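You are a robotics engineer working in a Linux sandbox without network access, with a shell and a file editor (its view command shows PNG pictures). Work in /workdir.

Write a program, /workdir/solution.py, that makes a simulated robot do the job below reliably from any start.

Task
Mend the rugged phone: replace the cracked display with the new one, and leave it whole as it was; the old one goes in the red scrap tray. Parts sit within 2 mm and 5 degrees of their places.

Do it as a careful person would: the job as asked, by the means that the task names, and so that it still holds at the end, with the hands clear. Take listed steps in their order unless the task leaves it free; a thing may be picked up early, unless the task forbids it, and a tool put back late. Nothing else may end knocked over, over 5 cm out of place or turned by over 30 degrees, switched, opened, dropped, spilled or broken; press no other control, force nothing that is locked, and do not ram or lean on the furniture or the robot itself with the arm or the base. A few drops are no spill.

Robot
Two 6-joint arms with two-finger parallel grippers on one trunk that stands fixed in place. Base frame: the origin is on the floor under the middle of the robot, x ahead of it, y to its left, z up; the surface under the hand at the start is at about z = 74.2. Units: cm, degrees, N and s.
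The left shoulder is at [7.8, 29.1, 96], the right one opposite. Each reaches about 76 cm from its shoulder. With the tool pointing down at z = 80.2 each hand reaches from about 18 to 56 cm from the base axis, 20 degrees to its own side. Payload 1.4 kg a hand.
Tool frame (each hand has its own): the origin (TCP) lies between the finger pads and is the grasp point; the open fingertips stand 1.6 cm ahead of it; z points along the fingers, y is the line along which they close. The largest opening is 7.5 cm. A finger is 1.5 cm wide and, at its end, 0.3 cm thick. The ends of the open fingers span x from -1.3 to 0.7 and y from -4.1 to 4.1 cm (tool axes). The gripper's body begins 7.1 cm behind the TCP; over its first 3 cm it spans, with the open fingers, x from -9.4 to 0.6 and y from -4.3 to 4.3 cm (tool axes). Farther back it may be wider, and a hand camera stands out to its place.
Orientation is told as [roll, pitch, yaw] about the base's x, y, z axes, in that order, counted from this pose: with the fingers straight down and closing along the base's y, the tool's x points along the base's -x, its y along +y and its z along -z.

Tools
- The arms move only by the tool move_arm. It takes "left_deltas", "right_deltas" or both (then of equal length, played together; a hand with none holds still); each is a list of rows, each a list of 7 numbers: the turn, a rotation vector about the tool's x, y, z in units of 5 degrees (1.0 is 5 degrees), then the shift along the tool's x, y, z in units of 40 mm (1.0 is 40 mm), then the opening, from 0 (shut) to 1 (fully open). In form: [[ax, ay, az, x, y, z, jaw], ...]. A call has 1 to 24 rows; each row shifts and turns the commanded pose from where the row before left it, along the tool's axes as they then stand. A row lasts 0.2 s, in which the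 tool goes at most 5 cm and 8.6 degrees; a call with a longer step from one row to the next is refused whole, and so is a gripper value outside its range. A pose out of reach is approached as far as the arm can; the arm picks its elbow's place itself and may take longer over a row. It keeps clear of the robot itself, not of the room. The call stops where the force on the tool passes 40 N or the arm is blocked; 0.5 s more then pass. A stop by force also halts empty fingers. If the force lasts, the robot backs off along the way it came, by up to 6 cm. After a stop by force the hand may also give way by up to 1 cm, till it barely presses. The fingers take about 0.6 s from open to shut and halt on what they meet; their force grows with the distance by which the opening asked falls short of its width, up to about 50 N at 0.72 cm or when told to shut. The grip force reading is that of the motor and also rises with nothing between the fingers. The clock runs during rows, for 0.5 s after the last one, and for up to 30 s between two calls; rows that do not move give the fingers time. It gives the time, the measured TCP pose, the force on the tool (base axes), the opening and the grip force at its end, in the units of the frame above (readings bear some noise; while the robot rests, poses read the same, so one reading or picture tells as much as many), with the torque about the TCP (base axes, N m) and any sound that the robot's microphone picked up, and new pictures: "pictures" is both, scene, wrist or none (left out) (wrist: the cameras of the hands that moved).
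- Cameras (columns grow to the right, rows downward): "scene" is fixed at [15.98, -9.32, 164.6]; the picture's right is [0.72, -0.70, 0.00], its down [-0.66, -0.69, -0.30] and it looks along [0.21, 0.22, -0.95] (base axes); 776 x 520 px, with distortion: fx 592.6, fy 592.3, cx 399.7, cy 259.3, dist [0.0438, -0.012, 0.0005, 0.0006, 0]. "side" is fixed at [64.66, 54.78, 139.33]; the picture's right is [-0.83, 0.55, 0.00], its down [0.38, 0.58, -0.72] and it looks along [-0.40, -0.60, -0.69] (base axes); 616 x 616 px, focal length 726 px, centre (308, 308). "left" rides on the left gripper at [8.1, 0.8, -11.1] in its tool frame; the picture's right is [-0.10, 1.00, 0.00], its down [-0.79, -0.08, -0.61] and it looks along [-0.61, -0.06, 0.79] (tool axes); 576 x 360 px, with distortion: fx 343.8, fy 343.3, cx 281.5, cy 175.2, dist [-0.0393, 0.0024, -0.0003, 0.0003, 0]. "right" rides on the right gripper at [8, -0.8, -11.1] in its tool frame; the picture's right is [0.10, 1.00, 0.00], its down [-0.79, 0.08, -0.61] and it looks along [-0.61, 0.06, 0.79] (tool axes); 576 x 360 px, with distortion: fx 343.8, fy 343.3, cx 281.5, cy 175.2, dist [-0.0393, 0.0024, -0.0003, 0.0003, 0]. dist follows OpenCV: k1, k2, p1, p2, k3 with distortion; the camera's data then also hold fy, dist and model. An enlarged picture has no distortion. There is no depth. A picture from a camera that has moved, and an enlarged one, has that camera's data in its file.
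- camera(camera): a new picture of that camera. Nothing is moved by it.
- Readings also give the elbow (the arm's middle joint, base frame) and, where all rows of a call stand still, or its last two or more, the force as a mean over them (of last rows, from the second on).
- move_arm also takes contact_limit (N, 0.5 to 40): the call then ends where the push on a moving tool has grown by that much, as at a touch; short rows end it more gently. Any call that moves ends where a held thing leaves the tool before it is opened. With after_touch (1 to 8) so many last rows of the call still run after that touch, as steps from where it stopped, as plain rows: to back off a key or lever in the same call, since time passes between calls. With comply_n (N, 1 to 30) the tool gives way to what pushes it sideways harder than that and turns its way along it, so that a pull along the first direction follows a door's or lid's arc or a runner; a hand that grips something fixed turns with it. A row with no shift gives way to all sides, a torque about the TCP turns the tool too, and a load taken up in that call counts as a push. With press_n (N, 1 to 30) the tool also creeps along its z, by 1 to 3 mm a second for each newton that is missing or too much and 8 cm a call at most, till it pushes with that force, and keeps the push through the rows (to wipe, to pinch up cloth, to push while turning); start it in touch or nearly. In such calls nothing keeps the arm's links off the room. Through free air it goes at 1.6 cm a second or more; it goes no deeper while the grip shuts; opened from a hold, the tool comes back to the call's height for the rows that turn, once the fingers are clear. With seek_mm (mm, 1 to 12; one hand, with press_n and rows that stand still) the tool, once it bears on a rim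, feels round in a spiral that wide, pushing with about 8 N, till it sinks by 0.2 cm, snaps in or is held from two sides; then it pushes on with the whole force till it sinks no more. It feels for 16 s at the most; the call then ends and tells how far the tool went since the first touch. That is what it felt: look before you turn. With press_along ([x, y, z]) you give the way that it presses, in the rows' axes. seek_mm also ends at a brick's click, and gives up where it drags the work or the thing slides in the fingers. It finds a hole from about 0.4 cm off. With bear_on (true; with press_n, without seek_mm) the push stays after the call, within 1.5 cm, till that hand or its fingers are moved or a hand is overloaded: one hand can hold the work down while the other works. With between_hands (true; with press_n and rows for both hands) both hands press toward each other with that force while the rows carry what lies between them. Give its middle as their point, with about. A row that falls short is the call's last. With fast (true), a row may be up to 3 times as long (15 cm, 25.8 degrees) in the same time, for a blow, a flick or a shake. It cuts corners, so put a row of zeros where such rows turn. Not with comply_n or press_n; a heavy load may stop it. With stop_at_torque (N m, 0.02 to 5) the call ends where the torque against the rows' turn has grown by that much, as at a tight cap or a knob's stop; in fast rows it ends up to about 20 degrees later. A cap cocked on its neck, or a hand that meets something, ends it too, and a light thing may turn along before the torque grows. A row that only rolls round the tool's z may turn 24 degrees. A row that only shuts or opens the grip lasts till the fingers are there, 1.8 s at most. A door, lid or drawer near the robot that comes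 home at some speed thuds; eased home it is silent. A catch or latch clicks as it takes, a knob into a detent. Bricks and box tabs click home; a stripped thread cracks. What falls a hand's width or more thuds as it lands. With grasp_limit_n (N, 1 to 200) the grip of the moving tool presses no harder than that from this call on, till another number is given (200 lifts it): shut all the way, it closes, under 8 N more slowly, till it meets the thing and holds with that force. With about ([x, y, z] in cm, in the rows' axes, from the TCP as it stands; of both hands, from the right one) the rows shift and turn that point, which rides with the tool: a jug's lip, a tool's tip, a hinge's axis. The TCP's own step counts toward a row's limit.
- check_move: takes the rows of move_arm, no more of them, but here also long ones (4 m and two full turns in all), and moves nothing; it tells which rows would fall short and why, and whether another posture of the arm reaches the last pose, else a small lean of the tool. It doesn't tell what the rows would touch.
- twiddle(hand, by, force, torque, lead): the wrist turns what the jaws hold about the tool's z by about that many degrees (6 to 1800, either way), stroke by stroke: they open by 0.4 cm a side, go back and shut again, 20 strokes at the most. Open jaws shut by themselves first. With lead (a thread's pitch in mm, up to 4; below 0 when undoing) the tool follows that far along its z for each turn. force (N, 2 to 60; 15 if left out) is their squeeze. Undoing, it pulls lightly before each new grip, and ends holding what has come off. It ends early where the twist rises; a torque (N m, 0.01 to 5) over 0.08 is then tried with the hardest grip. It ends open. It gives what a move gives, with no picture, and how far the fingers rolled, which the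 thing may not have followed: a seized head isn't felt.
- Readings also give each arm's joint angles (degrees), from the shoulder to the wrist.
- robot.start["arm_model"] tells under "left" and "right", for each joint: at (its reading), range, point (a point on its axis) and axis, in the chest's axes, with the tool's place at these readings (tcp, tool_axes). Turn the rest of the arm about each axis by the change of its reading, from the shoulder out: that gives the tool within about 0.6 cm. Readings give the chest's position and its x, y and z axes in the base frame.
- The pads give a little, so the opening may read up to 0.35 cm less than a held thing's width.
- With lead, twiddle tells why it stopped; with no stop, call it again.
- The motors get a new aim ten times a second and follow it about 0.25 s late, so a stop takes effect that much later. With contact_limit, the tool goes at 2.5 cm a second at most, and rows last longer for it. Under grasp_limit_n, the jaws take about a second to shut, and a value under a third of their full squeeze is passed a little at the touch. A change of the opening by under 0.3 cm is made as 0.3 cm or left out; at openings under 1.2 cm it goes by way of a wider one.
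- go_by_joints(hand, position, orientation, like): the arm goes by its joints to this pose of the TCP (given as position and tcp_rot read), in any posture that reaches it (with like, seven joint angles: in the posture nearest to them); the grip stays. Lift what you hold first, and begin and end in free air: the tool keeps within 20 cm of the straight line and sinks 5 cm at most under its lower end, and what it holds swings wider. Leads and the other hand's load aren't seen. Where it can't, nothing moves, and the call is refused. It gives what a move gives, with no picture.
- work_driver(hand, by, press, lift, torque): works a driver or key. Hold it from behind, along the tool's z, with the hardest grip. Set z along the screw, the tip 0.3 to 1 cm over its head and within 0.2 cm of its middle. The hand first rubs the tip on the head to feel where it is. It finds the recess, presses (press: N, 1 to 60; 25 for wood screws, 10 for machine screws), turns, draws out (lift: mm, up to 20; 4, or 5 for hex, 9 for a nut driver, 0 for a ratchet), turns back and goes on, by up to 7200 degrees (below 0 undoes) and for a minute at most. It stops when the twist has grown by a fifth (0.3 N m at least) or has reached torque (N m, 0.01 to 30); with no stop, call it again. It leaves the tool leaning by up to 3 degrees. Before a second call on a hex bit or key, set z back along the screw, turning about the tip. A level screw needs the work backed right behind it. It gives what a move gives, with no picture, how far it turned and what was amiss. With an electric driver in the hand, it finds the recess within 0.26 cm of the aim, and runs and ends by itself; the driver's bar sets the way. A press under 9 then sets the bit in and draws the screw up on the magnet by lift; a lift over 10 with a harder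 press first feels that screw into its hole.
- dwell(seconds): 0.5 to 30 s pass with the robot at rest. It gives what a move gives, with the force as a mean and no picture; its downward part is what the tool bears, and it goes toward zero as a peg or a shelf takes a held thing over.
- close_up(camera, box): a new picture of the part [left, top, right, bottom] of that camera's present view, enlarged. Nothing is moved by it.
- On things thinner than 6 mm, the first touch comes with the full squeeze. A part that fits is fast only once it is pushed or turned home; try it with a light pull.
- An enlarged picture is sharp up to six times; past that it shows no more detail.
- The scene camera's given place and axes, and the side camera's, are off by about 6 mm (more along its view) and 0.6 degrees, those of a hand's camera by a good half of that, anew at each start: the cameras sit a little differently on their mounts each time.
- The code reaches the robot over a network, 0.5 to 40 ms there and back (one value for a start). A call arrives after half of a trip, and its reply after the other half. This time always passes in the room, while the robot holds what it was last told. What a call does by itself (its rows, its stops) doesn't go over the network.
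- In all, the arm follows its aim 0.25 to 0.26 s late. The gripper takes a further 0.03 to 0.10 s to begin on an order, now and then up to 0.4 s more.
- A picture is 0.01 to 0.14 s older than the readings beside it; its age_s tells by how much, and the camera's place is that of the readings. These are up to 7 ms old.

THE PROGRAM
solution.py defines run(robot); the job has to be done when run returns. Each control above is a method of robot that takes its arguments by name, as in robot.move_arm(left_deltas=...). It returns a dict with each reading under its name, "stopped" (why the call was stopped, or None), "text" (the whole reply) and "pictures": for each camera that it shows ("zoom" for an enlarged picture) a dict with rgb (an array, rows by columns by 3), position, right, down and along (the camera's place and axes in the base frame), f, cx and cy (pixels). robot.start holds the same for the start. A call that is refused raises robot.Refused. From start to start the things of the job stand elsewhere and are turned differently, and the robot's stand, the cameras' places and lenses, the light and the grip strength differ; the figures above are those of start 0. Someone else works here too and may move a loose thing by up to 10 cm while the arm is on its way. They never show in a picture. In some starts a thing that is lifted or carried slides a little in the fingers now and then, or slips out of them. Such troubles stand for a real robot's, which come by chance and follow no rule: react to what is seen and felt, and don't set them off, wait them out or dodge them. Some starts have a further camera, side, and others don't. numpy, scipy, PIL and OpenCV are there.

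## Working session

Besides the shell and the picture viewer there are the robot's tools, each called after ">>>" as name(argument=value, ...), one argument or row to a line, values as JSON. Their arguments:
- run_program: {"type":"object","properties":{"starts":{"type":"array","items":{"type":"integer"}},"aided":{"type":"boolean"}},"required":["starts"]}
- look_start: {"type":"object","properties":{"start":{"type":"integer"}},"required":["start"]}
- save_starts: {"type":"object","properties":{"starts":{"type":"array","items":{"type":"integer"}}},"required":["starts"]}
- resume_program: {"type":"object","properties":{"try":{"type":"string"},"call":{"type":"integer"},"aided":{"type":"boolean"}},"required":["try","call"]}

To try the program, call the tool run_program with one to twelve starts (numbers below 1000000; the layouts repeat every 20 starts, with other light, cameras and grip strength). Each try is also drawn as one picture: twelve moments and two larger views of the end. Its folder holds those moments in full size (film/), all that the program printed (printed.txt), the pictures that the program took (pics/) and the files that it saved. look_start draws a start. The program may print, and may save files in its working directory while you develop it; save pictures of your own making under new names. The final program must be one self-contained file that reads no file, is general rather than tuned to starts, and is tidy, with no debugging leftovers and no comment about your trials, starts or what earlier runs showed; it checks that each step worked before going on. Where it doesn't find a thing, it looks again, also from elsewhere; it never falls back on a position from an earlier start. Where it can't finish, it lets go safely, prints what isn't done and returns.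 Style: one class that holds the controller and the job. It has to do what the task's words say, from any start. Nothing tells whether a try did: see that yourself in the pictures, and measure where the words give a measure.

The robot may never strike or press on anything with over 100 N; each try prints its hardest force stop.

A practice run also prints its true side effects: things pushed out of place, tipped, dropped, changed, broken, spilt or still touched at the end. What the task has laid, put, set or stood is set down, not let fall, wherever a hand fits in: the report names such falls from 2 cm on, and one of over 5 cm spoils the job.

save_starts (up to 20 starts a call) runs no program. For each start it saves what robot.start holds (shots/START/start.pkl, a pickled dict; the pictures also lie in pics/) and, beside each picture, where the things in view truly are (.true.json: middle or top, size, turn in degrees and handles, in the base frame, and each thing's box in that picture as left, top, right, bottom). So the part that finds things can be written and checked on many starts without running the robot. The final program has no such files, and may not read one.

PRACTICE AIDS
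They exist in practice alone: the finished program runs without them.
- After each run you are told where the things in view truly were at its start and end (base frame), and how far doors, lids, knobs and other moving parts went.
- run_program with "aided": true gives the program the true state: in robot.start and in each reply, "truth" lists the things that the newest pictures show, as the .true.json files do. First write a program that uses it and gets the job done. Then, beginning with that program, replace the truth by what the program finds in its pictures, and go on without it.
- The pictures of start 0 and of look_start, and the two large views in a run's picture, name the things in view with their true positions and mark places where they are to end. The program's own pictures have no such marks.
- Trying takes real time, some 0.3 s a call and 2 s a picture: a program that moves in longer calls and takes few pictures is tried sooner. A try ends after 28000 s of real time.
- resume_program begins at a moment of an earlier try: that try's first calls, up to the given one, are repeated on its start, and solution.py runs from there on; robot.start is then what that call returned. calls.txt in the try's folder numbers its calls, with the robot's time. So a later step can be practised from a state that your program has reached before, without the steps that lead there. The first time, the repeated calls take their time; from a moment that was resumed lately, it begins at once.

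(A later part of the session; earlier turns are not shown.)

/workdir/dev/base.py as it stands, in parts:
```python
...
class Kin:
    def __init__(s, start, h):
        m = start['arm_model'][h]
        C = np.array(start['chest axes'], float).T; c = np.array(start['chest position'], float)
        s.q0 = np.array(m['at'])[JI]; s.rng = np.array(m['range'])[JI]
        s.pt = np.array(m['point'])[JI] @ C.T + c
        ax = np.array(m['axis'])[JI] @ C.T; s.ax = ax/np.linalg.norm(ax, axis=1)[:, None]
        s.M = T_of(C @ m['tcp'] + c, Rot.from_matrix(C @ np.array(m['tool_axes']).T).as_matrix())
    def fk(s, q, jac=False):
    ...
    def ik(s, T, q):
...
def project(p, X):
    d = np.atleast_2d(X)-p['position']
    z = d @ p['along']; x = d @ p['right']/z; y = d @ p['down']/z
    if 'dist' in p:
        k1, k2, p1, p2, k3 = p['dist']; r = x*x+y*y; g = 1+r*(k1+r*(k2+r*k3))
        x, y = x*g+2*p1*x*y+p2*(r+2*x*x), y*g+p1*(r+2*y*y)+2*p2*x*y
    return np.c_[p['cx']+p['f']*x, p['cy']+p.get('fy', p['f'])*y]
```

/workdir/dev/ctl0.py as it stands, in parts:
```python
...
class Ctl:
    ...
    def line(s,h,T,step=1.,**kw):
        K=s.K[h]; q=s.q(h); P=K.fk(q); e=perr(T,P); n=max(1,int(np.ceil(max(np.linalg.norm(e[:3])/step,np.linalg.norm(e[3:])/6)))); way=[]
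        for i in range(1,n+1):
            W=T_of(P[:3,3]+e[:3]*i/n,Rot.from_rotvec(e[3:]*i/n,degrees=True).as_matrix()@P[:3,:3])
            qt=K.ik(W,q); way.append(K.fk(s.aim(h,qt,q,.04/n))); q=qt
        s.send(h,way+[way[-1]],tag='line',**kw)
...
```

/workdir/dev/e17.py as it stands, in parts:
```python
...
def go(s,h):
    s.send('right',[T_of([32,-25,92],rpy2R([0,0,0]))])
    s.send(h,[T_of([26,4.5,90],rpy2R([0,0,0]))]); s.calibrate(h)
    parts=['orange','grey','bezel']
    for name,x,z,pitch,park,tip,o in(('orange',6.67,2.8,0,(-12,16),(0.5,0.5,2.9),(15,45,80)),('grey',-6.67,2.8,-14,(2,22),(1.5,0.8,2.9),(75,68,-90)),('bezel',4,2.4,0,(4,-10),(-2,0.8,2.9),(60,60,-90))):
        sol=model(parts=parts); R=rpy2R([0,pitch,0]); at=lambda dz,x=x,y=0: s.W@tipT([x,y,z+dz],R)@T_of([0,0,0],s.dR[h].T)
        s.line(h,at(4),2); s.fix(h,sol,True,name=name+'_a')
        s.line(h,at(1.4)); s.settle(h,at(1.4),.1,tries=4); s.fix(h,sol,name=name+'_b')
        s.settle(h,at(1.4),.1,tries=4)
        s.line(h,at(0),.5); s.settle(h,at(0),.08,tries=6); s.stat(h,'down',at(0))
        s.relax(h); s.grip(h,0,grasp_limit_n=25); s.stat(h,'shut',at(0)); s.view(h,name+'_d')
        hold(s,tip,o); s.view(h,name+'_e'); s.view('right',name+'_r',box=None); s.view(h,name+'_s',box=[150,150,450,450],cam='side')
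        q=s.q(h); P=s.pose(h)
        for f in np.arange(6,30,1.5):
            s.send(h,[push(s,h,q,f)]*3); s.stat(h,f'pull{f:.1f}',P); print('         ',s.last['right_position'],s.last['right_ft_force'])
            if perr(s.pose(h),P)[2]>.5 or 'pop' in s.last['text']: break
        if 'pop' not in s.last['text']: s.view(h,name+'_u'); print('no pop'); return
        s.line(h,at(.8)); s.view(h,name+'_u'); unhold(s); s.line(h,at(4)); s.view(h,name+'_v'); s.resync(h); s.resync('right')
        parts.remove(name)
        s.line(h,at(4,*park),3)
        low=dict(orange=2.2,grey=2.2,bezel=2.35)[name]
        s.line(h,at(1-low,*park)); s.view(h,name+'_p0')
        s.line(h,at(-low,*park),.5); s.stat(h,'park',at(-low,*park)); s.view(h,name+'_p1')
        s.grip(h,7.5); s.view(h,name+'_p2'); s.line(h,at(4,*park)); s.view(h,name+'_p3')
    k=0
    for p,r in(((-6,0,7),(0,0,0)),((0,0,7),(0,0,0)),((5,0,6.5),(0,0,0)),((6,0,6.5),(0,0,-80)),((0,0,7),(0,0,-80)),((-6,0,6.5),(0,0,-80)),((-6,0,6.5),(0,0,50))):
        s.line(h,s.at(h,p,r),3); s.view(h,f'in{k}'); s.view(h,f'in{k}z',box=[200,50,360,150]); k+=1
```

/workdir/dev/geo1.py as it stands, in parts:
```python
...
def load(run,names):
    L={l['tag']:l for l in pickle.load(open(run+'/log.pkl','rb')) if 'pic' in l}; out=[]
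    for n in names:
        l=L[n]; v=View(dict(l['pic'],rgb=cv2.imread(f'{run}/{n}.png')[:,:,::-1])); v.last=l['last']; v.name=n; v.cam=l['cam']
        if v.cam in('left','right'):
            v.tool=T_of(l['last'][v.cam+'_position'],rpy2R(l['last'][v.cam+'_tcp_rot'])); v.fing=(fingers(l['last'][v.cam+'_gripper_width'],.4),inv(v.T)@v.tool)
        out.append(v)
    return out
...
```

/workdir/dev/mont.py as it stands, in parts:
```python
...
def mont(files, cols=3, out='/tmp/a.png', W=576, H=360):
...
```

View /tmp/a.png

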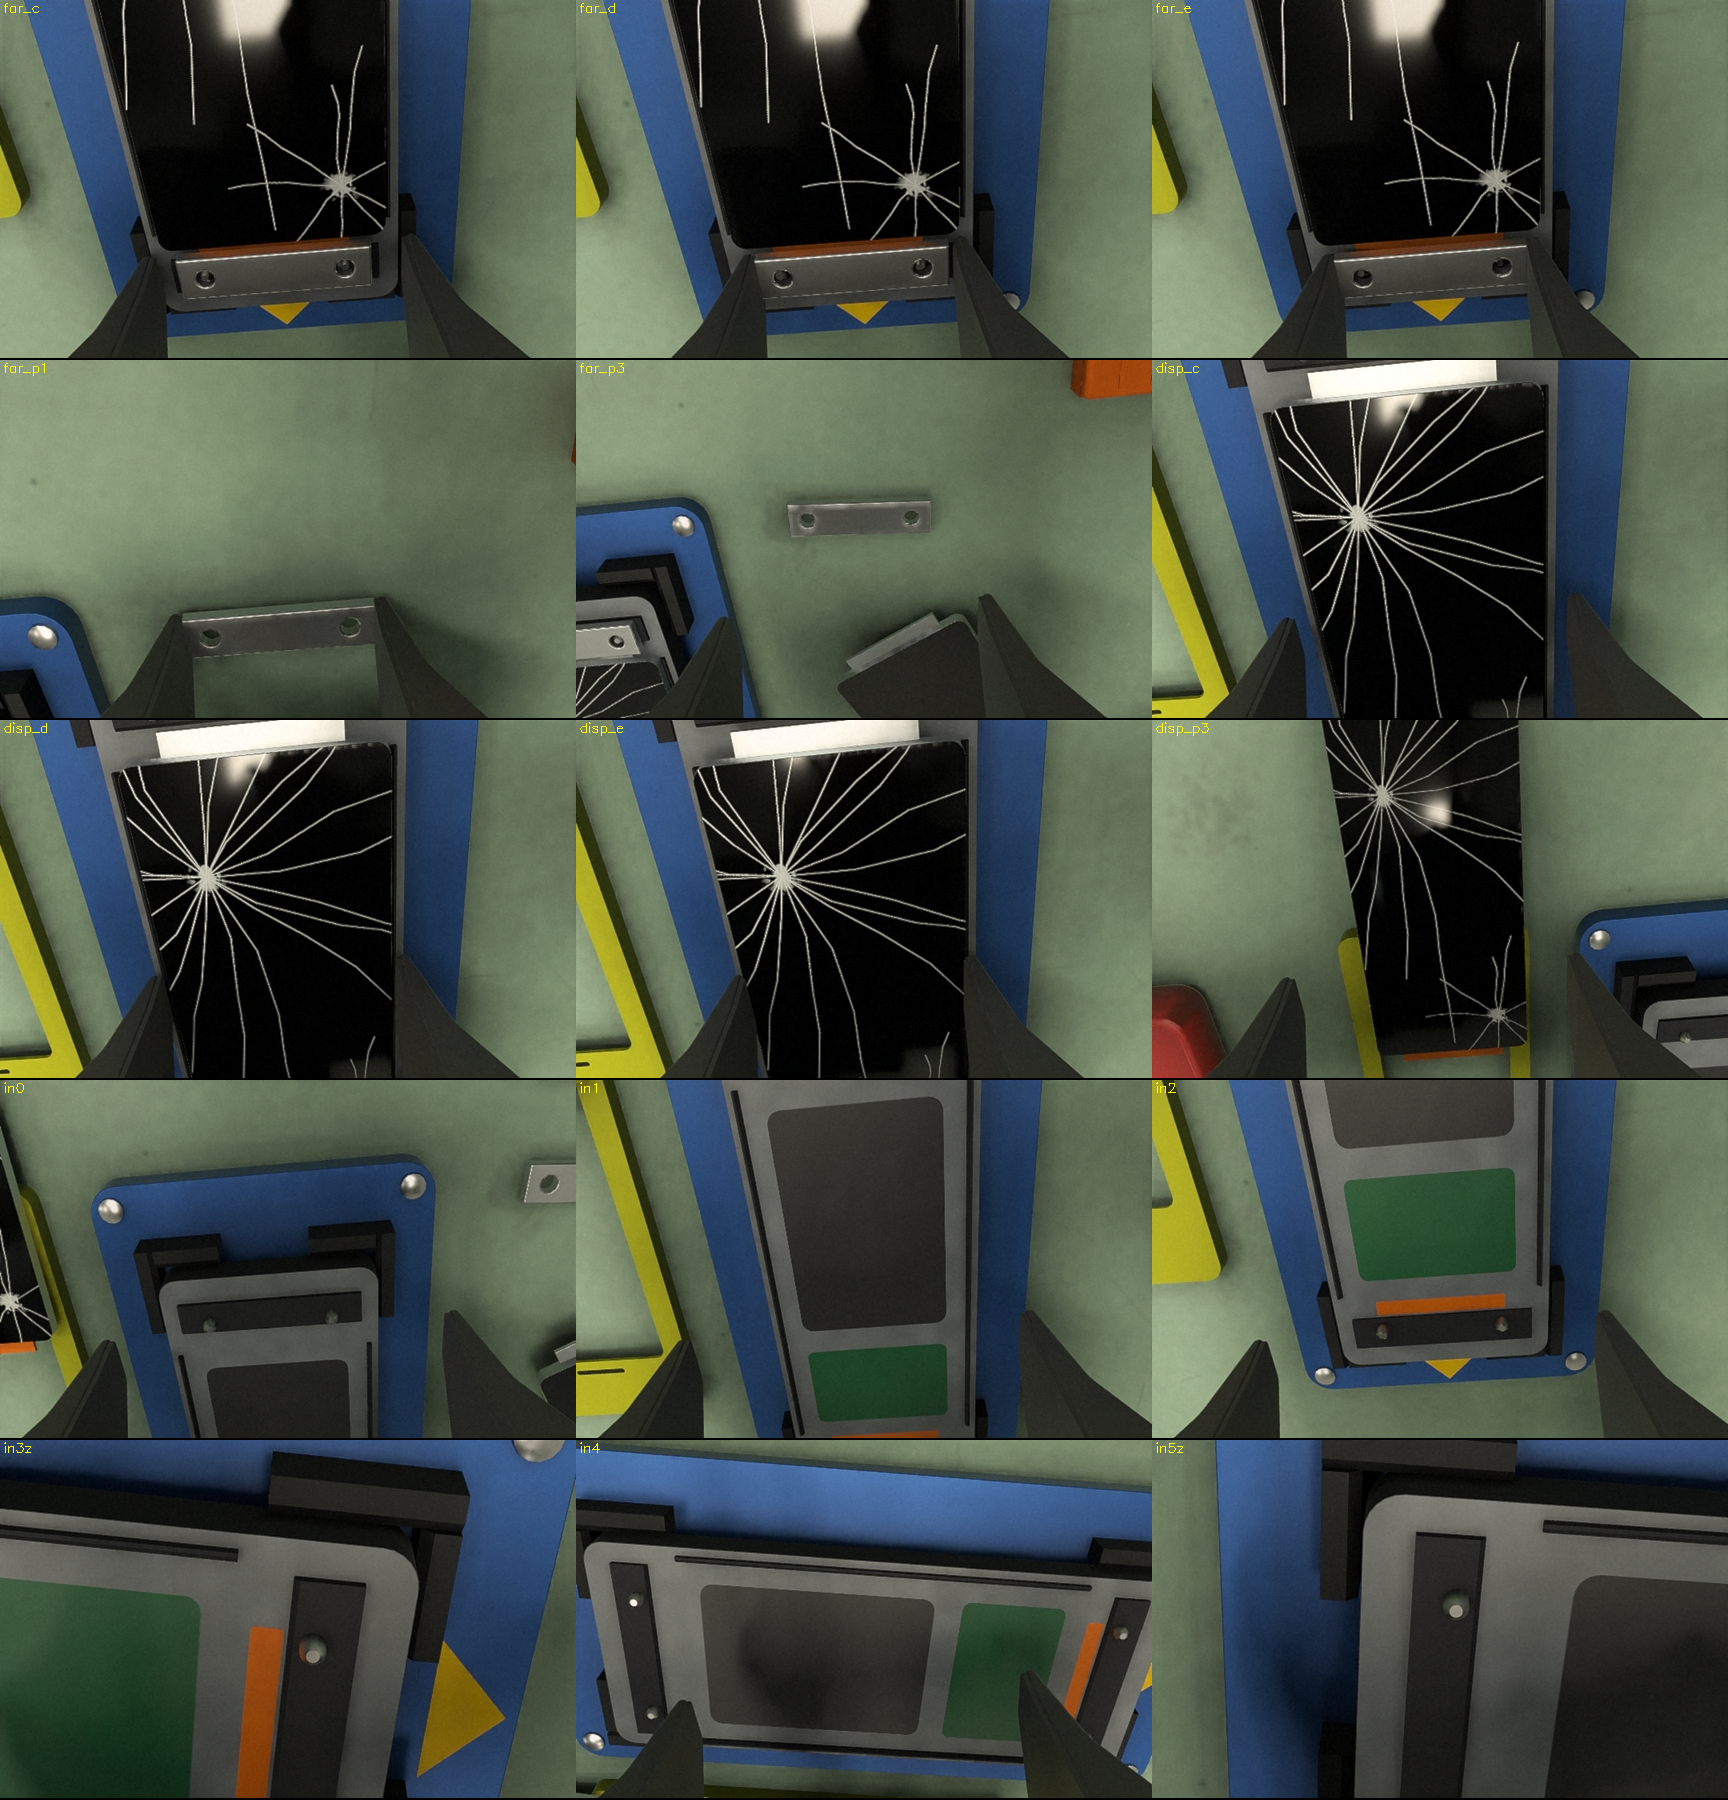

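```bash
cd /workdir; cat > dev/lag.py <<'EOF'
import sys; sys.path.insert(0,'/workdir/dev')
from base import *
import pickle
np.set_printoptions(precision=2,suppress=True,linewidth=170)
st=pickle.load(open('shots/15/start.pkl','rb')); K=Kin(st,'left')
L=pickle.load(open(sys.argv[1]+'/log.pkl','rb'))
for l in L:
    if 'cmd' in l and l['h']=='left':
        qc=K.ik(l['cmd'],l['q']); d=l['q']-l['qb']; lag=qc-l['q']
        print(f"{l['tag']:7s}",' | '.join(f"{a:6.2f} {b:5.2f}" for a,b in zip(d,lag)))
    elif 'pic' in l: print('   ',l['tag'])
EOF
python3 dev/lag.py runs/022_start15 | head -120
```

```text
line     -6.95 -0.49 |  -1.21 -2.22 |  -3.86  1.19 |   3.69 -0.90 |  -0.63  0.55 |  73.62  1.06
line      0.31  0.29 |   0.02 -0.30 |   1.31  1.06 |  -1.63 -0.80 |  -0.25 -0.56 |   0.40  0.65
grip     -0.00  0.29 |   0.02 -0.32 |   0.02  1.05 |  -0.00 -0.80 |   0.00 -0.56 |   0.10  0.55
line     -0.31 -0.50 |   0.32  1.42 |   1.69  0.68 |  -2.11 -0.52 |   0.24  0.56 |  -0.10 -0.54
    far_a
line     -0.61 -0.45 |   3.65  1.67 |  -2.53 -1.05 |   0.09  0.43 |  -1.12 -0.64 |  -1.21 -0.63
settle    0.08 -0.08 |   0.37  1.26 |   0.13  0.82 |  -0.12 -0.60 |   0.06 -0.06 |   0.04 -0.04
    far_b
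settle    0.24  0.20 |  -0.20 -1.80 |   0.15  1.00 |  -0.07 -0.68 |  -0.10 -0.81 |  -0.03  0.03
line     -0.32 -0.34 |   0.67  1.34 |   0.79  1.23 |  -1.36 -1.04 |  -0.02 -0.89 |  -0.01  0.03
settle    0.29  0.17 |  -0.00 -0.27 |  -0.06  1.23 |  -0.04 -0.95 |  -0.23 -0.61 |  -0.01  0.01
settle   -0.12 -0.03 |  -0.05 -0.19 |   0.09  1.27 |  -0.14 -0.93 |   0.07 -0.07 |   0.04 -0.04
settle    0.01 -0.06 |   0.08  0.87 |   0.51  0.86 |  -0.40 -0.60 |   0.02 -0.02 |   0.00 -0.00
settle   -0.05  0.04 |   0.09 -0.56 |  -1.69  0.32 |   0.84 -0.12 |  -0.03  0.03 |  -0.02  0.02
settle    0.06 -0.07 |  -0.18 -0.29 |   1.56  0.88 |  -0.55 -0.81 |   0.05 -0.05 |   0.02 -0.02
settle    0.01 -0.07 |   0.09  0.87 |  -0.08  0.13 |  -0.08 -0.10 |   0.07 -0.07 |   0.00 -0.00
    far_c
relax    -0.02 -0.04 |  -0.02 -0.15 |  -0.01  0.21 |  -0.01 -0.04 |  -0.09  0.09 |  -0.01  0.01
grip     -0.02 -0.01 |  -0.04 -0.11 |  -0.01  0.22 |   0.01 -0.05 |  -0.09  0.17 |  -0.01  0.03
    far_d
line      0.19  0.24 |  -0.09 -1.72 |  -0.37 -0.78 |   0.63  0.94 |   0.14  0.74 |   0.40  0.27
    far_e
line     -0.11  0.06 |  -1.68 -1.84 |  -3.45 -1.24 |   5.83  0.81 |   0.17  0.58 |  -0.46 -0.47
line     -1.39 -0.45 | -37.65 -1.38 |  64.10  0.83 | -26.64 -0.89 |  -0.25 -0.49 |  -1.49 -0.61
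line     -0.00 -0.45 |   7.62  0.84 |   4.12  0.34 | -11.73 -0.53 |   0.34  0.53 |   0.05 -0.05
    far_p0
line      0.03 -0.48 |   1.18  1.27 |  -0.02 -0.79 |  -1.76 -0.76 |  -0.15 -0.69 |   0.02 -0.68
    far_p1
grip     -0.02 -0.46 |   0.08  1.18 |  -0.01 -0.78 |  -0.22 -0.53 |  -0.01 -0.67 |  -0.01 -0.67
line     -0.08 -0.38 |  -9.17 -1.09 |  -3.81 -0.98 |  13.20  0.54 |   0.07 -0.07 |  -0.05 -0.62
    far_p3
line      9.79  0.54 |  12.10  1.28 | -19.79 -0.94 |   7.20  0.51 |  -0.63 -0.36 |   9.90  0.82
grip      0.02  0.52 |   0.02  1.25 |  -0.04 -0.90 |   0.14  0.36 |   0.00 -0.36 |   0.11  0.72
line      0.02  0.50 |   1.41  0.85 |   0.07  1.41 |  -1.18 -1.22 |   0.43  0.57 |   0.01  0.71
    near_a
line      0.57  0.47 |   1.99  1.07 |   1.58  1.12 |  -3.77 -1.04 |   0.60  0.69 |   0.64  0.68
settle   -0.00  0.42 |   0.05  0.97 |   0.02  1.04 |  -0.09 -0.90 |  -0.11  0.10 |  -0.05  0.05
settle    0.11  0.39 |  -0.03  1.04 |   0.28  0.83 |  -0.43 -0.63 |   0.02 -0.02 |   0.01 -0.01
    near_b
settle    0.01  0.50 |  -0.02 -0.10 |  -0.05  0.24 |   0.06 -0.18 |  -0.00  0.00 |   0.00 -0.00
settle    0.01  0.56 |   0.00 -0.08 |  -0.01  0.20 |  -0.00 -0.12 |  -0.00  0.00 |   0.01 -0.01
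line      0.05  0.63 |   1.12  1.29 |   0.69  0.84 |  -1.73 -0.76 |   0.07  0.69 |   0.03  0.67
settle    0.12  0.47 |   0.07  1.17 |  -0.05 -0.58 |   0.01 -0.13 |  -0.09  0.09 |   0.01 -0.01
    near_c
relax    -0.02  0.08 |  -0.05  0.01 |   0.02  0.17 |  -0.02 -0.14 |  -0.03  0.03 |  -0.01  0.01
grip     -0.00  0.08 |  -0.01  0.03 |  -0.00  0.17 |   0.01 -0.15 |  -0.00  0.03 |  -0.00  0.01
    near_d
line      0.15  0.51 |  -0.14 -1.86 |  -0.51 -0.70 |   1.11  0.72 |   0.30  0.67 |   0.07  0.75
    near_e
line     -0.01  0.52 |  -3.39 -1.87 |  -2.34 -0.80 |   6.16  0.39 |  -0.15  0.13 |   0.29  0.46
line     -6.77 -0.82 | -17.74 -1.52 |  26.36  1.37 |  -9.09 -1.21 |   0.58  0.39 |  -6.77 -1.26
line     -0.40 -0.42 |   8.16  1.11 |   4.49  0.68 | -12.59 -0.86 |  -0.51 -0.46 |  -0.55 -0.71
    near_p0
line     -0.06 -0.36 |   1.74  1.13 |   0.49  0.59 |  -1.89 -1.13 |   0.18  0.73 |  -0.23 -0.48
    near_p1
grip     -0.01 -0.35 |   0.18  0.95 |   0.02  0.56 |  -0.14 -0.99 |   0.05  0.68 |  -0.00 -0.47
line      0.14 -0.09 | -10.42 -1.19 |  -4.53 -0.64 |  14.55 -0.01 |  -0.11  0.10 |   0.07  0.66
    near_p3
line      2.21  0.59 |  27.74  1.05 | -45.30 -0.25 |  17.23  0.03 |   0.03  0.69 |   2.36  0.78
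grip      0.13  0.46 |   0.02  1.02 |  -0.01 -0.24 |   0.24 -0.20 |   0.06  0.63 |   0.07  0.72
line     -0.15  0.21 |   0.56  1.27 |   1.05  1.19 |  -1.86 -1.23 |  -0.23 -0.50 |   0.07  0.65
    disp_a
line     -0.23 -0.48 |   0.88  1.25 |   3.57  1.00 |  -5.25 -1.09 |  -0.27 -0.86 |  -0.11 -0.79
settle   -0.02 -0.41 |  -0.02 -0.02 |  -0.08  0.28 |  -0.04 -1.00 |   0.08 -0.08 |   0.09 -0.09
settle   -0.01 -0.48 |   0.02  1.27 |   0.27  0.77 |  -0.36 -0.71 |  -0.14 -0.50 |  -0.05 -0.79
    disp_b
settle   -0.18 -0.52 |   0.21  1.49 |  -0.10 -1.14 |   0.48  0.41 |   0.10  0.01 |  -0.09 -0.79
settle    0.03 -0.04 |   0.05  1.53 |  -0.17 -1.20 |  -0.07 -0.11 |   0.03  0.07 |   0.06 -0.12
settle    0.06 -0.11 |   0.00  1.59 |  -0.13 -1.23 |   0.01 -0.18 |  -0.11 -0.62 |   0.04 -0.10
settle   -0.13 -0.37 |   0.20  1.46 |  -0.26 -1.07 |   0.02 -0.15 |   0.04  0.01 |  -0.42 -0.57
line      0.11 -0.08 |   1.13  1.36 |   0.13  1.34 |  -1.10 -1.21 |  -0.11 -0.64 |   0.40  0.37
settle   -0.09 -0.38 |  -0.07 -1.22 |  -0.00  1.29 |  -0.10 -1.06 |   0.03  0.02 |  -0.09  0.04
settle    0.12 -0.08 |   0.07  0.06 |  -0.02  1.38 |   0.06 -1.24 |   0.04  0.02 |   0.01  0.07
settle   -0.16 -0.22 |  -0.06 -0.77 |   0.08  1.37 |  -0.09 -1.29 |   0.02  0.00 |  -0.03  0.11
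settle    0.09  0.02 |   0.07  0.30 |   0.38  1.13 |  -0.31 -1.09 |  -0.22 -0.60 |   0.05  0.03
settle   -0.08 -0.21 |  -0.06 -0.59 |  -0.03  0.07 |   0.01 -0.33 |   0.09 -0.08 |   0.01  0.07
    disp_c
relax     0.08  0.03 |   0.02  0.43 |   0.01  0.03 |  -0.01 -0.30 |   0.01  0.00 |  -0.01  0.09
grip     -0.02  0.05 |   0.00  0.43 |   0.03  0.01 |  -0.06 -0.25 |  -0.02  0.02 |  -0.01  0.10
    disp_d
line     -0.12 -0.20 |  -0.01 -1.42 |  -1.12 -0.68 |   1.79  0.28 |  -0.04  0.07 |  -0.07 -0.45
    disp_e
line      0.09  0.05 |  -2.46 -1.78 |  -2.55 -0.82 |   5.30  0.49 |   0.28  0.48 |   0.04  0.03
line     17.98 -0.03 |  -2.78 -2.06 |   5.20 -0.60 |  -2.21  0.04 |  -0.41 -0.62 |  17.33  0.75
line     -0.28 -0.45 |   4.04  1.35 |   4.57  0.85 |  -9.39 -1.37 |   0.29  0.43 |   0.27  0.47
    disp_p0
line      0.02 -0.47 |   0.05  2.48 |   0.32  0.93 |  -0.49 -2.46 |  -0.21 -0.70 |   0.01 -0.57
    disp_p1
grip     -0.01 -0.46 |   0.87  1.61 |   0.32  0.62 |  -1.70 -0.76 |   0.03 -0.74 |  -0.00 -0.57
line     -0.05 -0.41 |  -5.48 -1.54 |  -4.71 -1.09 |  11.18  0.43 |  -0.12 -0.62 |  -0.08 -0.49
    disp_p3
grip     -0.00 -0.41 |  -0.03 -1.51 |  -0.01 -1.08 |   0.08  0.35 |   0.00 -0.62 |  -0.00 -0.49
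line    -12.89 -0.26 |  -6.04 -1.41 |  13.92  0.63 |  -7.61 -0.88 |   0.18 -0.03 | -12.15 -1.08
    in0
    in0z
line     -4.57 -0.48 |   9.23  1.44 | -18.02 -1.22 |   7.64  0.78 |  -0.07 -0.58 |  -4.97 -0.90
    in1
    in1z
line     -3.53 -0.21 |  10.44  2.21 | -18.50 -2.40 |   7.59  1.70 |   0.26  0.55 |  -3.21 -0.94
    in2
    in2z
line      6.43  0.48 |   3.47 -2.29 |  -3.60  1.42 |   2.63 -1.28 |   1.23  0.63 | -73.26 -1.25
    in3
    in3z
line      4.99  0.13 | -13.49 -1.20 |  22.58  0.78 |  -9.64 -1.14 |  -0.39 -0.41 |   3.68  0.74
    in4
    in4z
line      5.62  0.18 |  -7.96 -1.62 |  15.54  1.34 |  -7.58 -1.25 |   0.17  0.66 |   5.62  0.80
    in5
    in5z
```

```bash
cd /workdir; for r in 004 005 006 009 010; do echo == $r; sed -n '/^def run/,$p' runs/${r}_start15/solution.py | head -40; done
```

```text
== 004
def run(robot):
    d = Dev(robot); K = Kin(robot.start,'left'); h='left'
    d.go('left', [([38,4.5,90],rpy2R([0,0,0]),None),([38,4.5,84],None,None)], 'above')
    q0 = K.ik(T_of(*d.cmd[h]), np.array(d.last['left_joint angles'])[JI])
    data=[]
    def play(dqs, tag):
        way=[]
        for dq in dqs:
            T=K.fk(q0+dq); way.append((T[:3,3],T[:3,:3],None))
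        rows=d.rows(h,way,5,8.5)
        d.last=robot.move_arm(left_deltas=rows)
        q=K.ik(T_of(*d.pose(h)),q0)
        data.append(dict(tag=tag,dqs=np.array(dqs),q=q-q0,qr=np.array(d.last['left_joint angles'])[JI]-q0,rep={k:v for k,v in d.last.items() if k not in('pictures','truth')},q0=q0))
    rng=np.random.default_rng(0)
    one=np.ones(6)
    # slow staircase of every joint at once
    x=0
    for k in [1]*20+[-1]*40+[1]*20:
        x+=0.1*k; play([one*x],'stair')
    # decaying dither toward random aims
    for hold in (1,2):
      for a0,a1 in ((2.0,0.3),(1.5,0.5)):
        for i in range(10):
            c=rng.uniform(-1,1,6)*0.7
            n=22//hold
            am=np.linspace(a0,a1,n)
            play([c+one*am[k]*(-1)**k for k in range(n) for _ in range(hold)]+[c,c],f'dith{hold}_{a0}')
    # single pulses from rest
    for a in np.arange(0.6,2.05,0.2):
        for sg in (1,-1):
            am=np.linspace(2,0.3,22)
            play([one*am[k]*(-1)**k for k in range(22)]+[one*0,one*0],'zero')
            for r in range(3): play([one*a*sg,one*0],f'pulse')
    pickle.dump(data,open('data.pkl','wb'))
== 005
def run(robot):
    d = Dev(robot); K = Kin(robot.start,'left'); h='left'
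    d.go('left', [([38,4.5,90],rpy2R([0,0,0]),None),([38,4.5,84],None,None)], 'above')
    q0 = K.ik(T_of(*d.cmd[h]), np.array(d.last['left_joint angles'])[JI])
    data=[]
    def play(dqs, tag):
        way=[]
        for dq in dqs:
            T=K.fk(q0+dq); way.append((T[:3,3],T[:3,:3],None))
        rows=d.rows(h,way,5,8.5)
        d.last=robot.move_arm(left_deltas=rows)
        q=K.ik(T_of(*d.pose(h)),q0)
        data.append(dict(tag=tag,dqs=np.array(dqs),q=q-q0,qr=np.array(d.last['left_joint angles'])[JI]-q0,rep={k:v for k,v in d.last.items() if k not in('pictures','truth')},q0=q0))
    rng=np.random.default_rng(0)
    one=np.array([1,-1,1,-1,1,1.])
    # slow staircase of every joint at once
    x=0
    for k in [1]*20+[-1]*40+[1]*20:
        x+=0.1*k; play([one*x],'stair')
    # decaying dither toward random aims
    for hold in (1,2):
      for a0,a1 in ((2.0,0.3),(1.5,0.5)):
        for i in range(10):
            c=rng.uniform(-1,1,6)*0.7
            n=22//hold
            am=np.linspace(a0,a1,n)
            play([c+one*am[k]*(-1)**k for k in range(n) for _ in range(hold)]+[c,c],f'dith{hold}_{a0}')
    # single pulses from rest
    for a in np.arange(0.6,2.05,0.2):
        for sg in (1,-1):
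            am=np.linspace(2,0.3,22)
            play([one*am[k]*(-1)**k for k in range(22)]+[one*0,one*0],'zero')
            for r in range(3): play([one*a*sg,one*0],f'pulse')
    pickle.dump(data,open('data.pkl','wb'))
== 006
def run(robot):
    d = Dev(robot); K = Kin(robot.start,'left'); h='left'
    d.go('left', [([38,4.5,90],rpy2R([0,0,0]),None),([38,4.5,84],None,None)], 'above')
    q0 = K.ik(T_of(*d.cmd[h]), np.array(d.last['left_joint angles'])[JI])
    T0=K.fk(q0)
    data=[]
    def send(Ts, tag):
        rows=d.rows(h,[(T[:3,3],T[:3,:3],None) for T in Ts],5,8.5)
        rows=[[0.]*6+[r[6]] if max(map(abs,r[:6]))<1e-9 else r for r in rows]
        d.last=robot.move_arm(left_deltas=rows)
        data.append(dict(tag=tag,Ts=np.array(Ts),rep={k:v for k,v in d.last.items() if k not in('pictures','truth')},q0=q0))
    one=np.array([1,-1.4,1.4,-1,1,1.])
    def zero():
        am=np.linspace(1.8,0.4,11)
        send([K.fk(q0+one*am[k]*(-1)**k) for k in range(11) for _ in range(2)]+[T0,T0],'zero')
    u=np.array([0.82,-0.574,0])
    zero(); x=0
    for k in [1]*8+[-1]*16+[1]*8:
        x+=k*0.04
        send([T_of(T0[:3,3]+u*x,T0[:3,:3])]*16,'rad')
    zero(); x=0
    for k in [1]*8+[-1]*16+[1]*8:
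        x+=k*0.05
        send([T_of(T0[:3,3],Rot.from_rotvec([0.574*x,0.82*x,0],degrees=True).as_matrix()@T0[:3,:3])]*16,'rot')
    zero()
    for i in range(10): send([T0]*16,'still')
    for i in range(16):
        sg=(-1)**i; a=[0.25,0.5][i//8]
        send([T_of(T0[:3,3]+u*a*sg,T0[:3,:3])]+[T0]*16,'detour')
    pickle.dump(data,open('data.pkl','wb'))
== 009
def run(robot):
    d = Dev(robot); K = Kin(robot.start,'left'); h='left'
    d.go('right', [([28,-38,97],None,None)], 'away')
    d.go('left', [([35,4.5,90],rpy2R([0,0,0]),None),([35,4.5,81.5],None,None)], 'above')
    q0 = K.ik(T_of(*d.cmd[h]), np.array(d.last['left_joint angles'])[JI])
    data=[]; rng=np.random.default_rng(1)
    D=np.array([.6,1.,.9,.5,.6,.7])
    def send(qs, tag):
        rows=d.rows(h,[(T[:3,3],T[:3,:3],None) for T in map(K.fk,qs)],5,8.5)
        qb=qest(K,d.last,h)
        d.last=robot.move_arm(left_deltas=rows)
        data.append(dict(tag=tag,qs=np.array(qs),qb=qb,q=qest(K,d.last,h),rep={k:v for k,v in d.last.items() if k not in('pictures','truth')},q0=q0))
    for i in range(150):
        q=qest(K,d.last,h)
        des=q0+rng.uniform(-1,1,6)*(0.7 if i<75 else 0.25)
        c=des+D*np.sign(des-q)
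        send([c]*6+[des]*2,'s')
        if i%5==0 or 100<=i<115: d.pic(h,f'p{i}',[130,0,430,190])
    pickle.dump(data,open('data.pkl','wb')); d.save()
== 010
def run(robot):
    d = Dev(robot); K = Kin(robot.start,'left'); h='left'
    d.go('right', [([28,-38,97],None,None)], 'away')
    d.go('left', [([35,4.5,90],rpy2R([0,0,0]),None),([35,4.5,81.5],None,None)], 'above')
    q0 = K.ik(T_of(*d.cmd[h]), np.array(d.last['left_joint angles'])[JI])
    data=[]; rng=np.random.default_rng(1)
    D=np.array([.6,1.,.9,.5,.6,.7])
    def send(qs, tag):
        rows=d.rows(h,[(T[:3,3],T[:3,:3],None) for T in map(K.fk,qs)],5,8.5)
        qb=qest(K,d.last,h)
        d.last=robot.move_arm(left_deltas=rows)
        data.append(dict(tag=tag,qs=np.array(qs),qb=qb,q=qest(K,d.last,h),rep={k:v for k,v in d.last.items() if k not in('pictures','truth')},q0=q0))
    one=np.array([1,-1,1,-1,1,1.])
    Dd=np.array([.6,1.5,1.,.5,.7,.6])
    for i in range(120):
        c=q0+(rng.uniform(-1,1,6)*0.4 if i>=10 else 0)
        back=c-one*(2*Dd+1.2)
        n=1 if i<65 else 3
        send([(back+qest(K,d.last,h))/2]+[back]*3+[back+(c-back)*(k+1)/n for k in range(n)]+[c]*5,'s')
    pickle.dump(data,open('data.pkl','wb')); d.save()
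```

```bash
cd /workdir; cat > dev/lag2.py <<'EOF'
import sys; sys.path.insert(0,'/workdir/dev')
from base import *
import pickle
np.set_printoptions(precision=2,suppress=True,linewidth=170)
st=pickle.load(open('shots/15/start.pkl','rb')); K=Kin(st,'left')
D=pickle.load(open('runs/010_start15/data.pkl','rb'))
for d in D[:22]:
    print(d['qs'][-1]-d['q'], np.array(d['rep']['left_position']), d['rep']['left_tcp_rot'])
L=np.array([d['qs'][-1]-d['q'] for d in D])
for a,b in((0,10),(10,65),(65,120)):
    E=np.array([K.fk(d['qs'][-1]-L[a:b].mean(0))[:3,3]-d['rep']['left_position'] for d in D[a:b]])
    print(L[a:b].mean(0),L[a:b].std(0),E.std(0))
D=pickle.load(open('runs/006_start15/data.pkl','rb'))
for d in D[:34]+D[-28:]:
    print(d['tag'],d['Ts'][-1][:3,3],d['rep']['left_position'],d['rep']['left_joint angles'])
EOF
python3 dev/lag2.py
```

```text
[ 0.37 -1.53  0.54 -0.68  0.62  0.42] [34.77  4.79 80.79] [0.5, 1.7, 0.0]
[ 0.25 -1.54  0.64 -0.77  0.61  0.76] [34.74  4.75 80.82] [0.5, 1.7, -0.5]
[ 0.19 -1.88  1.05 -0.84  0.6   0.48] [34.82  4.62 80.74] [0.5, 1.7, -0.3]
[ 0.26 -1.76  0.74 -0.76  0.6   0.27] [34.75  4.71 80.71] [0.6, 1.8, 0.0]
[ 0.51 -1.66  0.65 -0.45  0.7   0.64] [34.92  4.78 80.73] [0.3, 1.6, -0.1]
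[ 0.3  -1.88  1.26 -1.06  0.52  0.53] [34.91  4.67 80.82] [0.6, 1.7, -0.2]
[ 0.35 -1.97  1.15 -0.96  0.6   0.56] [34.88  4.71 80.73] [0.6, 1.8, -0.2]
[ 0.3  -1.5   0.67 -0.81  0.6   0.53] [34.77  4.75 80.85] [0.5, 1.7, -0.2]
[ 0.37 -1.65  0.49 -0.51  0.61  0.62] [34.78  4.8  80.68] [0.5, 1.7, -0.2]
[ 0.47 -1.69  0.75 -0.74  0.72  0.77] [34.85  4.81 80.76] [0.4, 1.8, -0.3]
[ 0.29 -1.66  0.42 -0.38  0.64  0.47] [34.66  4.75 80.54] [0.6, 2.1, -0.2]
[ 0.51 -1.66  0.62 -0.59  0.77  0.78] [34.89  4.64 80.72] [0.3, 1.3, -0.5]
[ 0.31 -1.87  1.02 -1.01  0.71  0.59] [34.83  4.69 80.67] [0.3, 2.1, -0.2]
[ 0.35 -1.71  0.94 -0.88  0.7   0.41] [34.94  4.78 80.86] [0.3, 1.6, 0.6]
[ 0.42 -1.63  0.64 -0.65  0.63  0.54] [34.62  4.51 80.63] [0.3, 1.9, -0.1]
[ 0.4  -1.65  0.72 -0.76  0.5   0.56] [34.79  4.85 80.94] [0.7, 1.6, 0.2]
[ 0.36 -1.73  0.78 -0.6   0.68  0.78] [35.17  4.82 80.7 ] [0.3, 1.3, 0.2]
[ 0.47 -1.85  1.22 -1.16  0.68  0.84] [34.79  4.8  80.88] [0.6, 1.9, -0.2]
[ 0.38 -2.04  1.15 -0.95  0.63  0.72] [34.75  4.96 80.5 ] [0.8, 2.5, 0.2]
[ 0.46 -1.61  0.55 -0.47  0.56  0.62] [34.88  5.14 80.85] [0.9, 1.6, 0.1]
[ 0.4  -1.6   0.4  -0.58  0.62  0.8 ] [34.83  5.06 80.9 ] [0.7, 1.5, -0.4]
[ 0.5  -1.77  0.65 -0.68  0.53  0.75] [34.63  5.15 80.56] [0.8, 2.5, 0.0]
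[ 0.34 -1.71  0.79 -0.76  0.62  0.56] [0.09 0.15 0.25 0.17 0.05 0.14] [0.06 0.06 0.05]
[ 0.41 -1.83  0.85 -0.71  0.66  0.68] [0.1  0.17 0.27 0.22 0.09 0.11] [0.06 0.07 0.07]
[ 0.51 -1.89  0.9  -0.8   0.62  0.62] [0.09 0.17 0.24 0.18 0.12 0.11] [0.05 0.07 0.07]
zero [38.   4.5 84. ] [37.9, 4.63, 83.9] [34.9, 43.6, 0.0, 76.7, 60.0, 89.9, 34.8]
rad [38.03  4.48 84.  ] [37.91, 4.64, 83.9] [34.9, 43.7, 0.0, 76.7, 60.0, 89.9, 34.8]
rad [38.07  4.45 84.  ] [37.91, 4.64, 83.91] [34.9, 43.7, 0.0, 76.7, 60.0, 89.9, 34.8]
rad [38.1   4.43 84.  ] [37.92, 4.63, 83.91] [34.9, 43.7, 0.0, 76.6, 60.0, 89.9, 34.8]
rad [38.13  4.41 84.  ] [37.94, 4.62, 83.92] [34.9, 43.7, 0.0, 76.6, 60.0, 89.9, 34.8]
rad [38.16  4.39 84.  ] [37.95, 4.6, 83.93] [34.9, 43.7, 0.0, 76.5, 60.0, 89.9, 34.8]
rad [38.2   4.36 84.  ] [37.97, 4.59, 83.94] [34.9, 43.7, 0.0, 76.5, 60.0, 89.9, 34.8]
rad [38.23  4.34 84.  ] [37.98, 4.57, 83.95] [34.9, 43.7, 0.0, 76.4, 60.0, 89.9, 34.8]
rad [38.26  4.32 84.  ] [38.0, 4.56, 83.96] [34.9, 43.7, 0.0, 76.4, 60.0, 89.9, 34.8]
rad [38.23  4.34 84.  ] [38.01, 4.56, 83.97] [34.9, 43.7, 0.0, 76.3, 60.0, 89.9, 34.8]
rad [38.2   4.36 84.  ] [38.02, 4.54, 83.97] [34.9, 43.8, 0.0, 76.3, 60.0, 89.9, 34.8]
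rad [38.16  4.39 84.  ] [38.05, 4.53, 83.98] [34.9, 43.8, 0.0, 76.2, 60.0, 89.9, 34.8]
rad [38.13  4.41 84.  ] [38.03, 4.49, 83.99] [35.0, 43.7, 0.0, 76.2, 60.0, 89.9, 34.8]
rad [38.1   4.43 84.  ] [38.03, 4.49, 83.99] [35.0, 43.7, 0.0, 76.2, 60.0, 89.9, 34.8]
rad [38.07  4.45 84.  ] [38.03, 4.49, 83.99] [35.0, 43.7, 0.0, 76.2, 60.0, 89.9, 34.8]
rad [38.03  4.48 84.  ] [38.05, 4.48, 84.02] [35.0, 43.7, 0.0, 76.2, 60.0, 89.9, 34.8]
rad [38.   4.5 84. ] [38.05, 4.48, 84.02] [35.0, 43.7, 0.0, 76.2, 60.0, 89.9, 34.8]
rad [37.97  4.52 84.  ] [38.07, 4.51, 84.01] [34.9, 43.7, 0.0, 76.2, 60.0, 89.9, 34.8]
rad [37.93  4.55 84.  ] [38.03, 4.49, 84.02] [35.0, 43.7, 0.0, 76.3, 60.0, 89.9, 34.8]
rad [37.9   4.57 84.  ] [38.01, 4.49, 84.01] [35.0, 43.7, 0.0, 76.3, 60.0, 89.9, 34.8]
rad [37.87  4.59 84.  ] [37.95, 4.51, 84.0] [35.0, 43.7, 0.0, 76.4, 60.0, 89.9, 34.8]
rad [37.84  4.61 84.  ] [37.93, 4.52, 83.99] [35.0, 43.7, 0.0, 76.4, 60.0, 89.9, 34.8]
rad [37.8   4.64 84.  ] [37.95, 4.57, 83.96] [35.0, 43.6, 0.0, 76.5, 59.9, 89.9, 34.8]
rad [37.77  4.66 84.  ] [37.93, 4.59, 83.95] [35.0, 43.6, 0.0, 76.6, 59.9, 89.9, 34.8]
rad [37.74  4.68 84.  ] [37.92, 4.62, 83.94] [34.9, 43.6, 0.0, 76.6, 59.9, 89.9, 34.8]
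rad [37.77  4.66 84.  ] [37.87, 4.59, 83.93] [35.0, 43.6, 0.0, 76.7, 59.9, 89.9, 34.8]
rad [37.8   4.64 84.  ] [37.85, 4.6, 83.92] [35.0, 43.6, 0.0, 76.7, 59.9, 89.9, 34.8]
rad [37.84  4.61 84.  ] [37.84, 4.6, 83.92] [35.0, 43.6, 0.0, 76.8, 59.9, 89.9, 34.8]
rad [37.87  4.59 84.  ] [37.84, 4.62, 83.92] [35.0, 43.6, 0.0, 76.8, 59.9, 89.9, 34.8]
rad [37.9   4.57 84.  ] [37.83, 4.63, 83.91] [35.0, 43.6, 0.0, 76.8, 59.9, 89.9, 34.8]
rad [37.93  4.55 84.  ] [37.84, 4.63, 83.92] [35.0, 43.6, 0.0, 76.8, 59.9, 89.9, 34.8]
rad [37.97  4.52 84.  ] [37.84, 4.63, 83.91] [35.0, 43.6, 0.0, 76.8, 59.9, 89.9, 34.8]
rad [38.   4.5 84. ] [37.85, 4.63, 83.92] [35.0, 43.6, 0.0, 76.8, 59.9, 89.9, 34.8]
zero [38.   4.5 84. ] [37.94, 4.45, 83.91] [35.1, 43.7, 0.0, 76.5, 59.9, 89.9, 34.9]
rot [38.   4.5 84. ] [37.98, 4.53, 83.88] [35.0, 43.6, 0.0, 76.7, 59.7, 89.9, 34.9]
zero [38.   4.5 84. ] [37.87, 4.57, 83.74] [35.0, 43.7, 0.0, 76.9, 59.6, 89.9, 35.1]
still [38.   4.5 84. ] [37.87, 4.57, 83.75] [35.0, 43.7, 0.0, 76.9, 59.6, 89.9, 35.1]
still [38.   4.5 84. ] [37.86, 4.58, 83.75] [35.0, 43.7, 0.0, 77.0, 59.6, 89.9, 35.1]
still [38.   4.5 84. ] [37.86, 4.58, 83.75] [35.0, 43.7, 0.0, 77.0, 59.6, 89.9, 35.1]
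still [38.   4.5 84. ] [37.86, 4.58, 83.76] [35.0, 43.7, 0.0, 77.0, 59.6, 89.9, 35.1]
still [38.   4.5 84. ] [37.86, 4.58, 83.76] [35.0, 43.7, 0.0, 77.0, 59.6, 89.9, 35.1]
still [38.   4.5 84. ] [37.86, 4.58, 83.76] [35.0, 43.7, 0.0, 77.0, 59.5, 89.9, 35.1]
still [38.   4.5 84. ] [37.85, 4.58, 83.77] [35.0, 43.6, 0.0, 77.0, 59.5, 89.9, 35.1]
still [38.   4.5 84. ] [37.85, 4.58, 83.77] [35.0, 43.6, 0.0, 77.0, 59.5, 89.9, 35.1]
still [38.   4.5 84. ] [37.85, 4.58, 83.77] [35.0, 43.6, 0.0, 77.0, 59.5, 89.9, 35.1]
still [38.   4.5 84. ] [37.85, 4.58, 83.78] [35.0, 43.6, 0.0, 77.0, 59.5, 89.9, 35.1]
detour [38.   4.5 84. ] [37.85, 4.57, 83.79] [35.0, 43.6, 0.0, 77.0, 59.6, 89.9, 35.1]
detour [38.   4.5 84. ] [37.9, 4.59, 83.79] [34.9, 43.6, 0.0, 77.0, 59.5, 89.9, 35.1]
detour [38.   4.5 84. ] [37.88, 4.56, 83.78] [35.0, 43.6, 0.0, 77.0, 59.5, 89.9, 35.1]
detour [38.   4.5 84. ] [37.86, 4.55, 83.79] [35.0, 43.6, 0.0, 77.0, 59.5, 89.9, 35.1]
detour [38.   4.5 84. ] [37.86, 4.55, 83.8] [35.0, 43.6, 0.0, 77.0, 59.5, 89.9, 35.1]
detour [38.   4.5 84. ] [37.87, 4.56, 83.81] [35.0, 43.6, 0.0, 77.0, 59.5, 89.9, 35.1]
detour [38.   4.5 84. ] [37.87, 4.55, 83.8] [35.0, 43.5, 0.0, 77.0, 59.5, 89.9, 35.1]
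detour [38.   4.5 84. ] [37.87, 4.56, 83.8] [35.0, 43.5, 0.0, 77.1, 59.5, 89.9, 35.1]
detour [38.   4.5 84. ] [37.88, 4.56, 83.81] [35.0, 43.5, 0.0, 77.1, 59.5, 89.9, 35.1]
detour [38.   4.5 84. ] [37.84, 4.59, 83.78] [35.0, 43.5, 0.0, 77.1, 59.5, 89.9, 35.1]
detour [38.   4.5 84. ] [37.95, 4.52, 83.88] [35.0, 43.5, 0.0, 76.9, 59.5, 89.9, 35.1]
detour [38.   4.5 84. ] [37.77, 4.63, 83.77] [35.0, 43.5, 0.0, 77.2, 59.5, 89.9, 35.1]
detour [38.   4.5 84. ] [37.97, 4.52, 83.92] [35.0, 43.5, 0.0, 76.8, 59.5, 89.9, 35.1]
detour [38.   4.5 84. ] [37.69, 4.65, 83.68] [35.0, 43.5, 0.0, 77.4, 59.5, 89.9, 35.1]
detour [38.   4.5 84. ] [38.06, 4.42, 83.97] [35.0, 43.5, 0.0, 76.6, 59.5, 89.9, 35.1]
detour [38.   4.5 84. ] [37.85, 4.58, 83.83] [35.0, 43.5, 0.0, 77.1, 59.5, 89.9, 35.1]
```

```bash
cd /workdir; cat > dev/top.py <<'EOF'
import sys; sys.path.insert(0,'/workdir/dev')
from base import *; from mont import mont
import json
ims=[]
for s in range(20):
    st=pickle.load(open(f'shots/{s}/start.pkl','rb')); p=st['pictures']['scene']
    p={k:(np.array(v) if isinstance(v,list) else v) for k,v in p.items()}
    xs,ys=np.meshgrid(np.arange(72,8,-.25),np.arange(50,-45,-.25),indexing='ij')
    uv=project(p,np.c_[xs.ravel(),ys.ravel(),np.full(xs.size,74.2)]).reshape(*xs.shape,2).astype(np.float32)-.5
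    im=cv2.remap(p['rgb'][:,:,::-1].copy(),uv[...,0],uv[...,1],cv2.INTER_LINEAR)
    for x in range(10,72,10): cv2.line(im,(0,(72-x)*4),(6,(72-x)*4),(0,255,255)); cv2.putText(im,str(x),(8,(72-x)*4+4),0,.35,(0,255,255))
    for y in range(-40,50,10): cv2.line(im,((50-y)*4,250),((50-y)*4,256),(0,255,255))
    cv2.putText(im,str(s),(340,20),0,.7,(0,0,255),2); ims.append(im)
    if s in(0,1,2,3): print(st['chest position'],st['chest axes'],st['left_position'],st['right_position'])
mont(ims,5,W=380,H=256)
EOF
rm -f /tmp/a.png; python3 dev/top.py
```

```text
[-0.01, 0.0, 96.02] [[1.0, 0.0, 0.0], [0.0, 1.0, 0.0], [0.0, 0.0, 1.0]] [29.25, 16.35, 98.11] [26.53, -5.59, 95.85]
[-0.01, 0.01, 95.99] [[1.0, 0.0, 0.0], [0.0, 1.0, 0.0], [0.0, 0.0, 1.0]] [30.57, 12.83, 95.92] [33.89, -20.13, 95.88]
[0.0, 0.02, 96.0] [[1.0, 0.0, 0.0], [0.0, 1.0, 0.0], [0.0, 0.0, 1.0]] [32.28, 8.86, 95.9] [33.52, -20.58, 95.9]
[0.0, 0.0, 96.0] [[1.0, 0.0, 0.0], [0.0, 1.0, 0.0], [0.0, 0.0, 1.0]] [35.32, 17.22, 95.89] [26.85, -4.4, 95.83]
```

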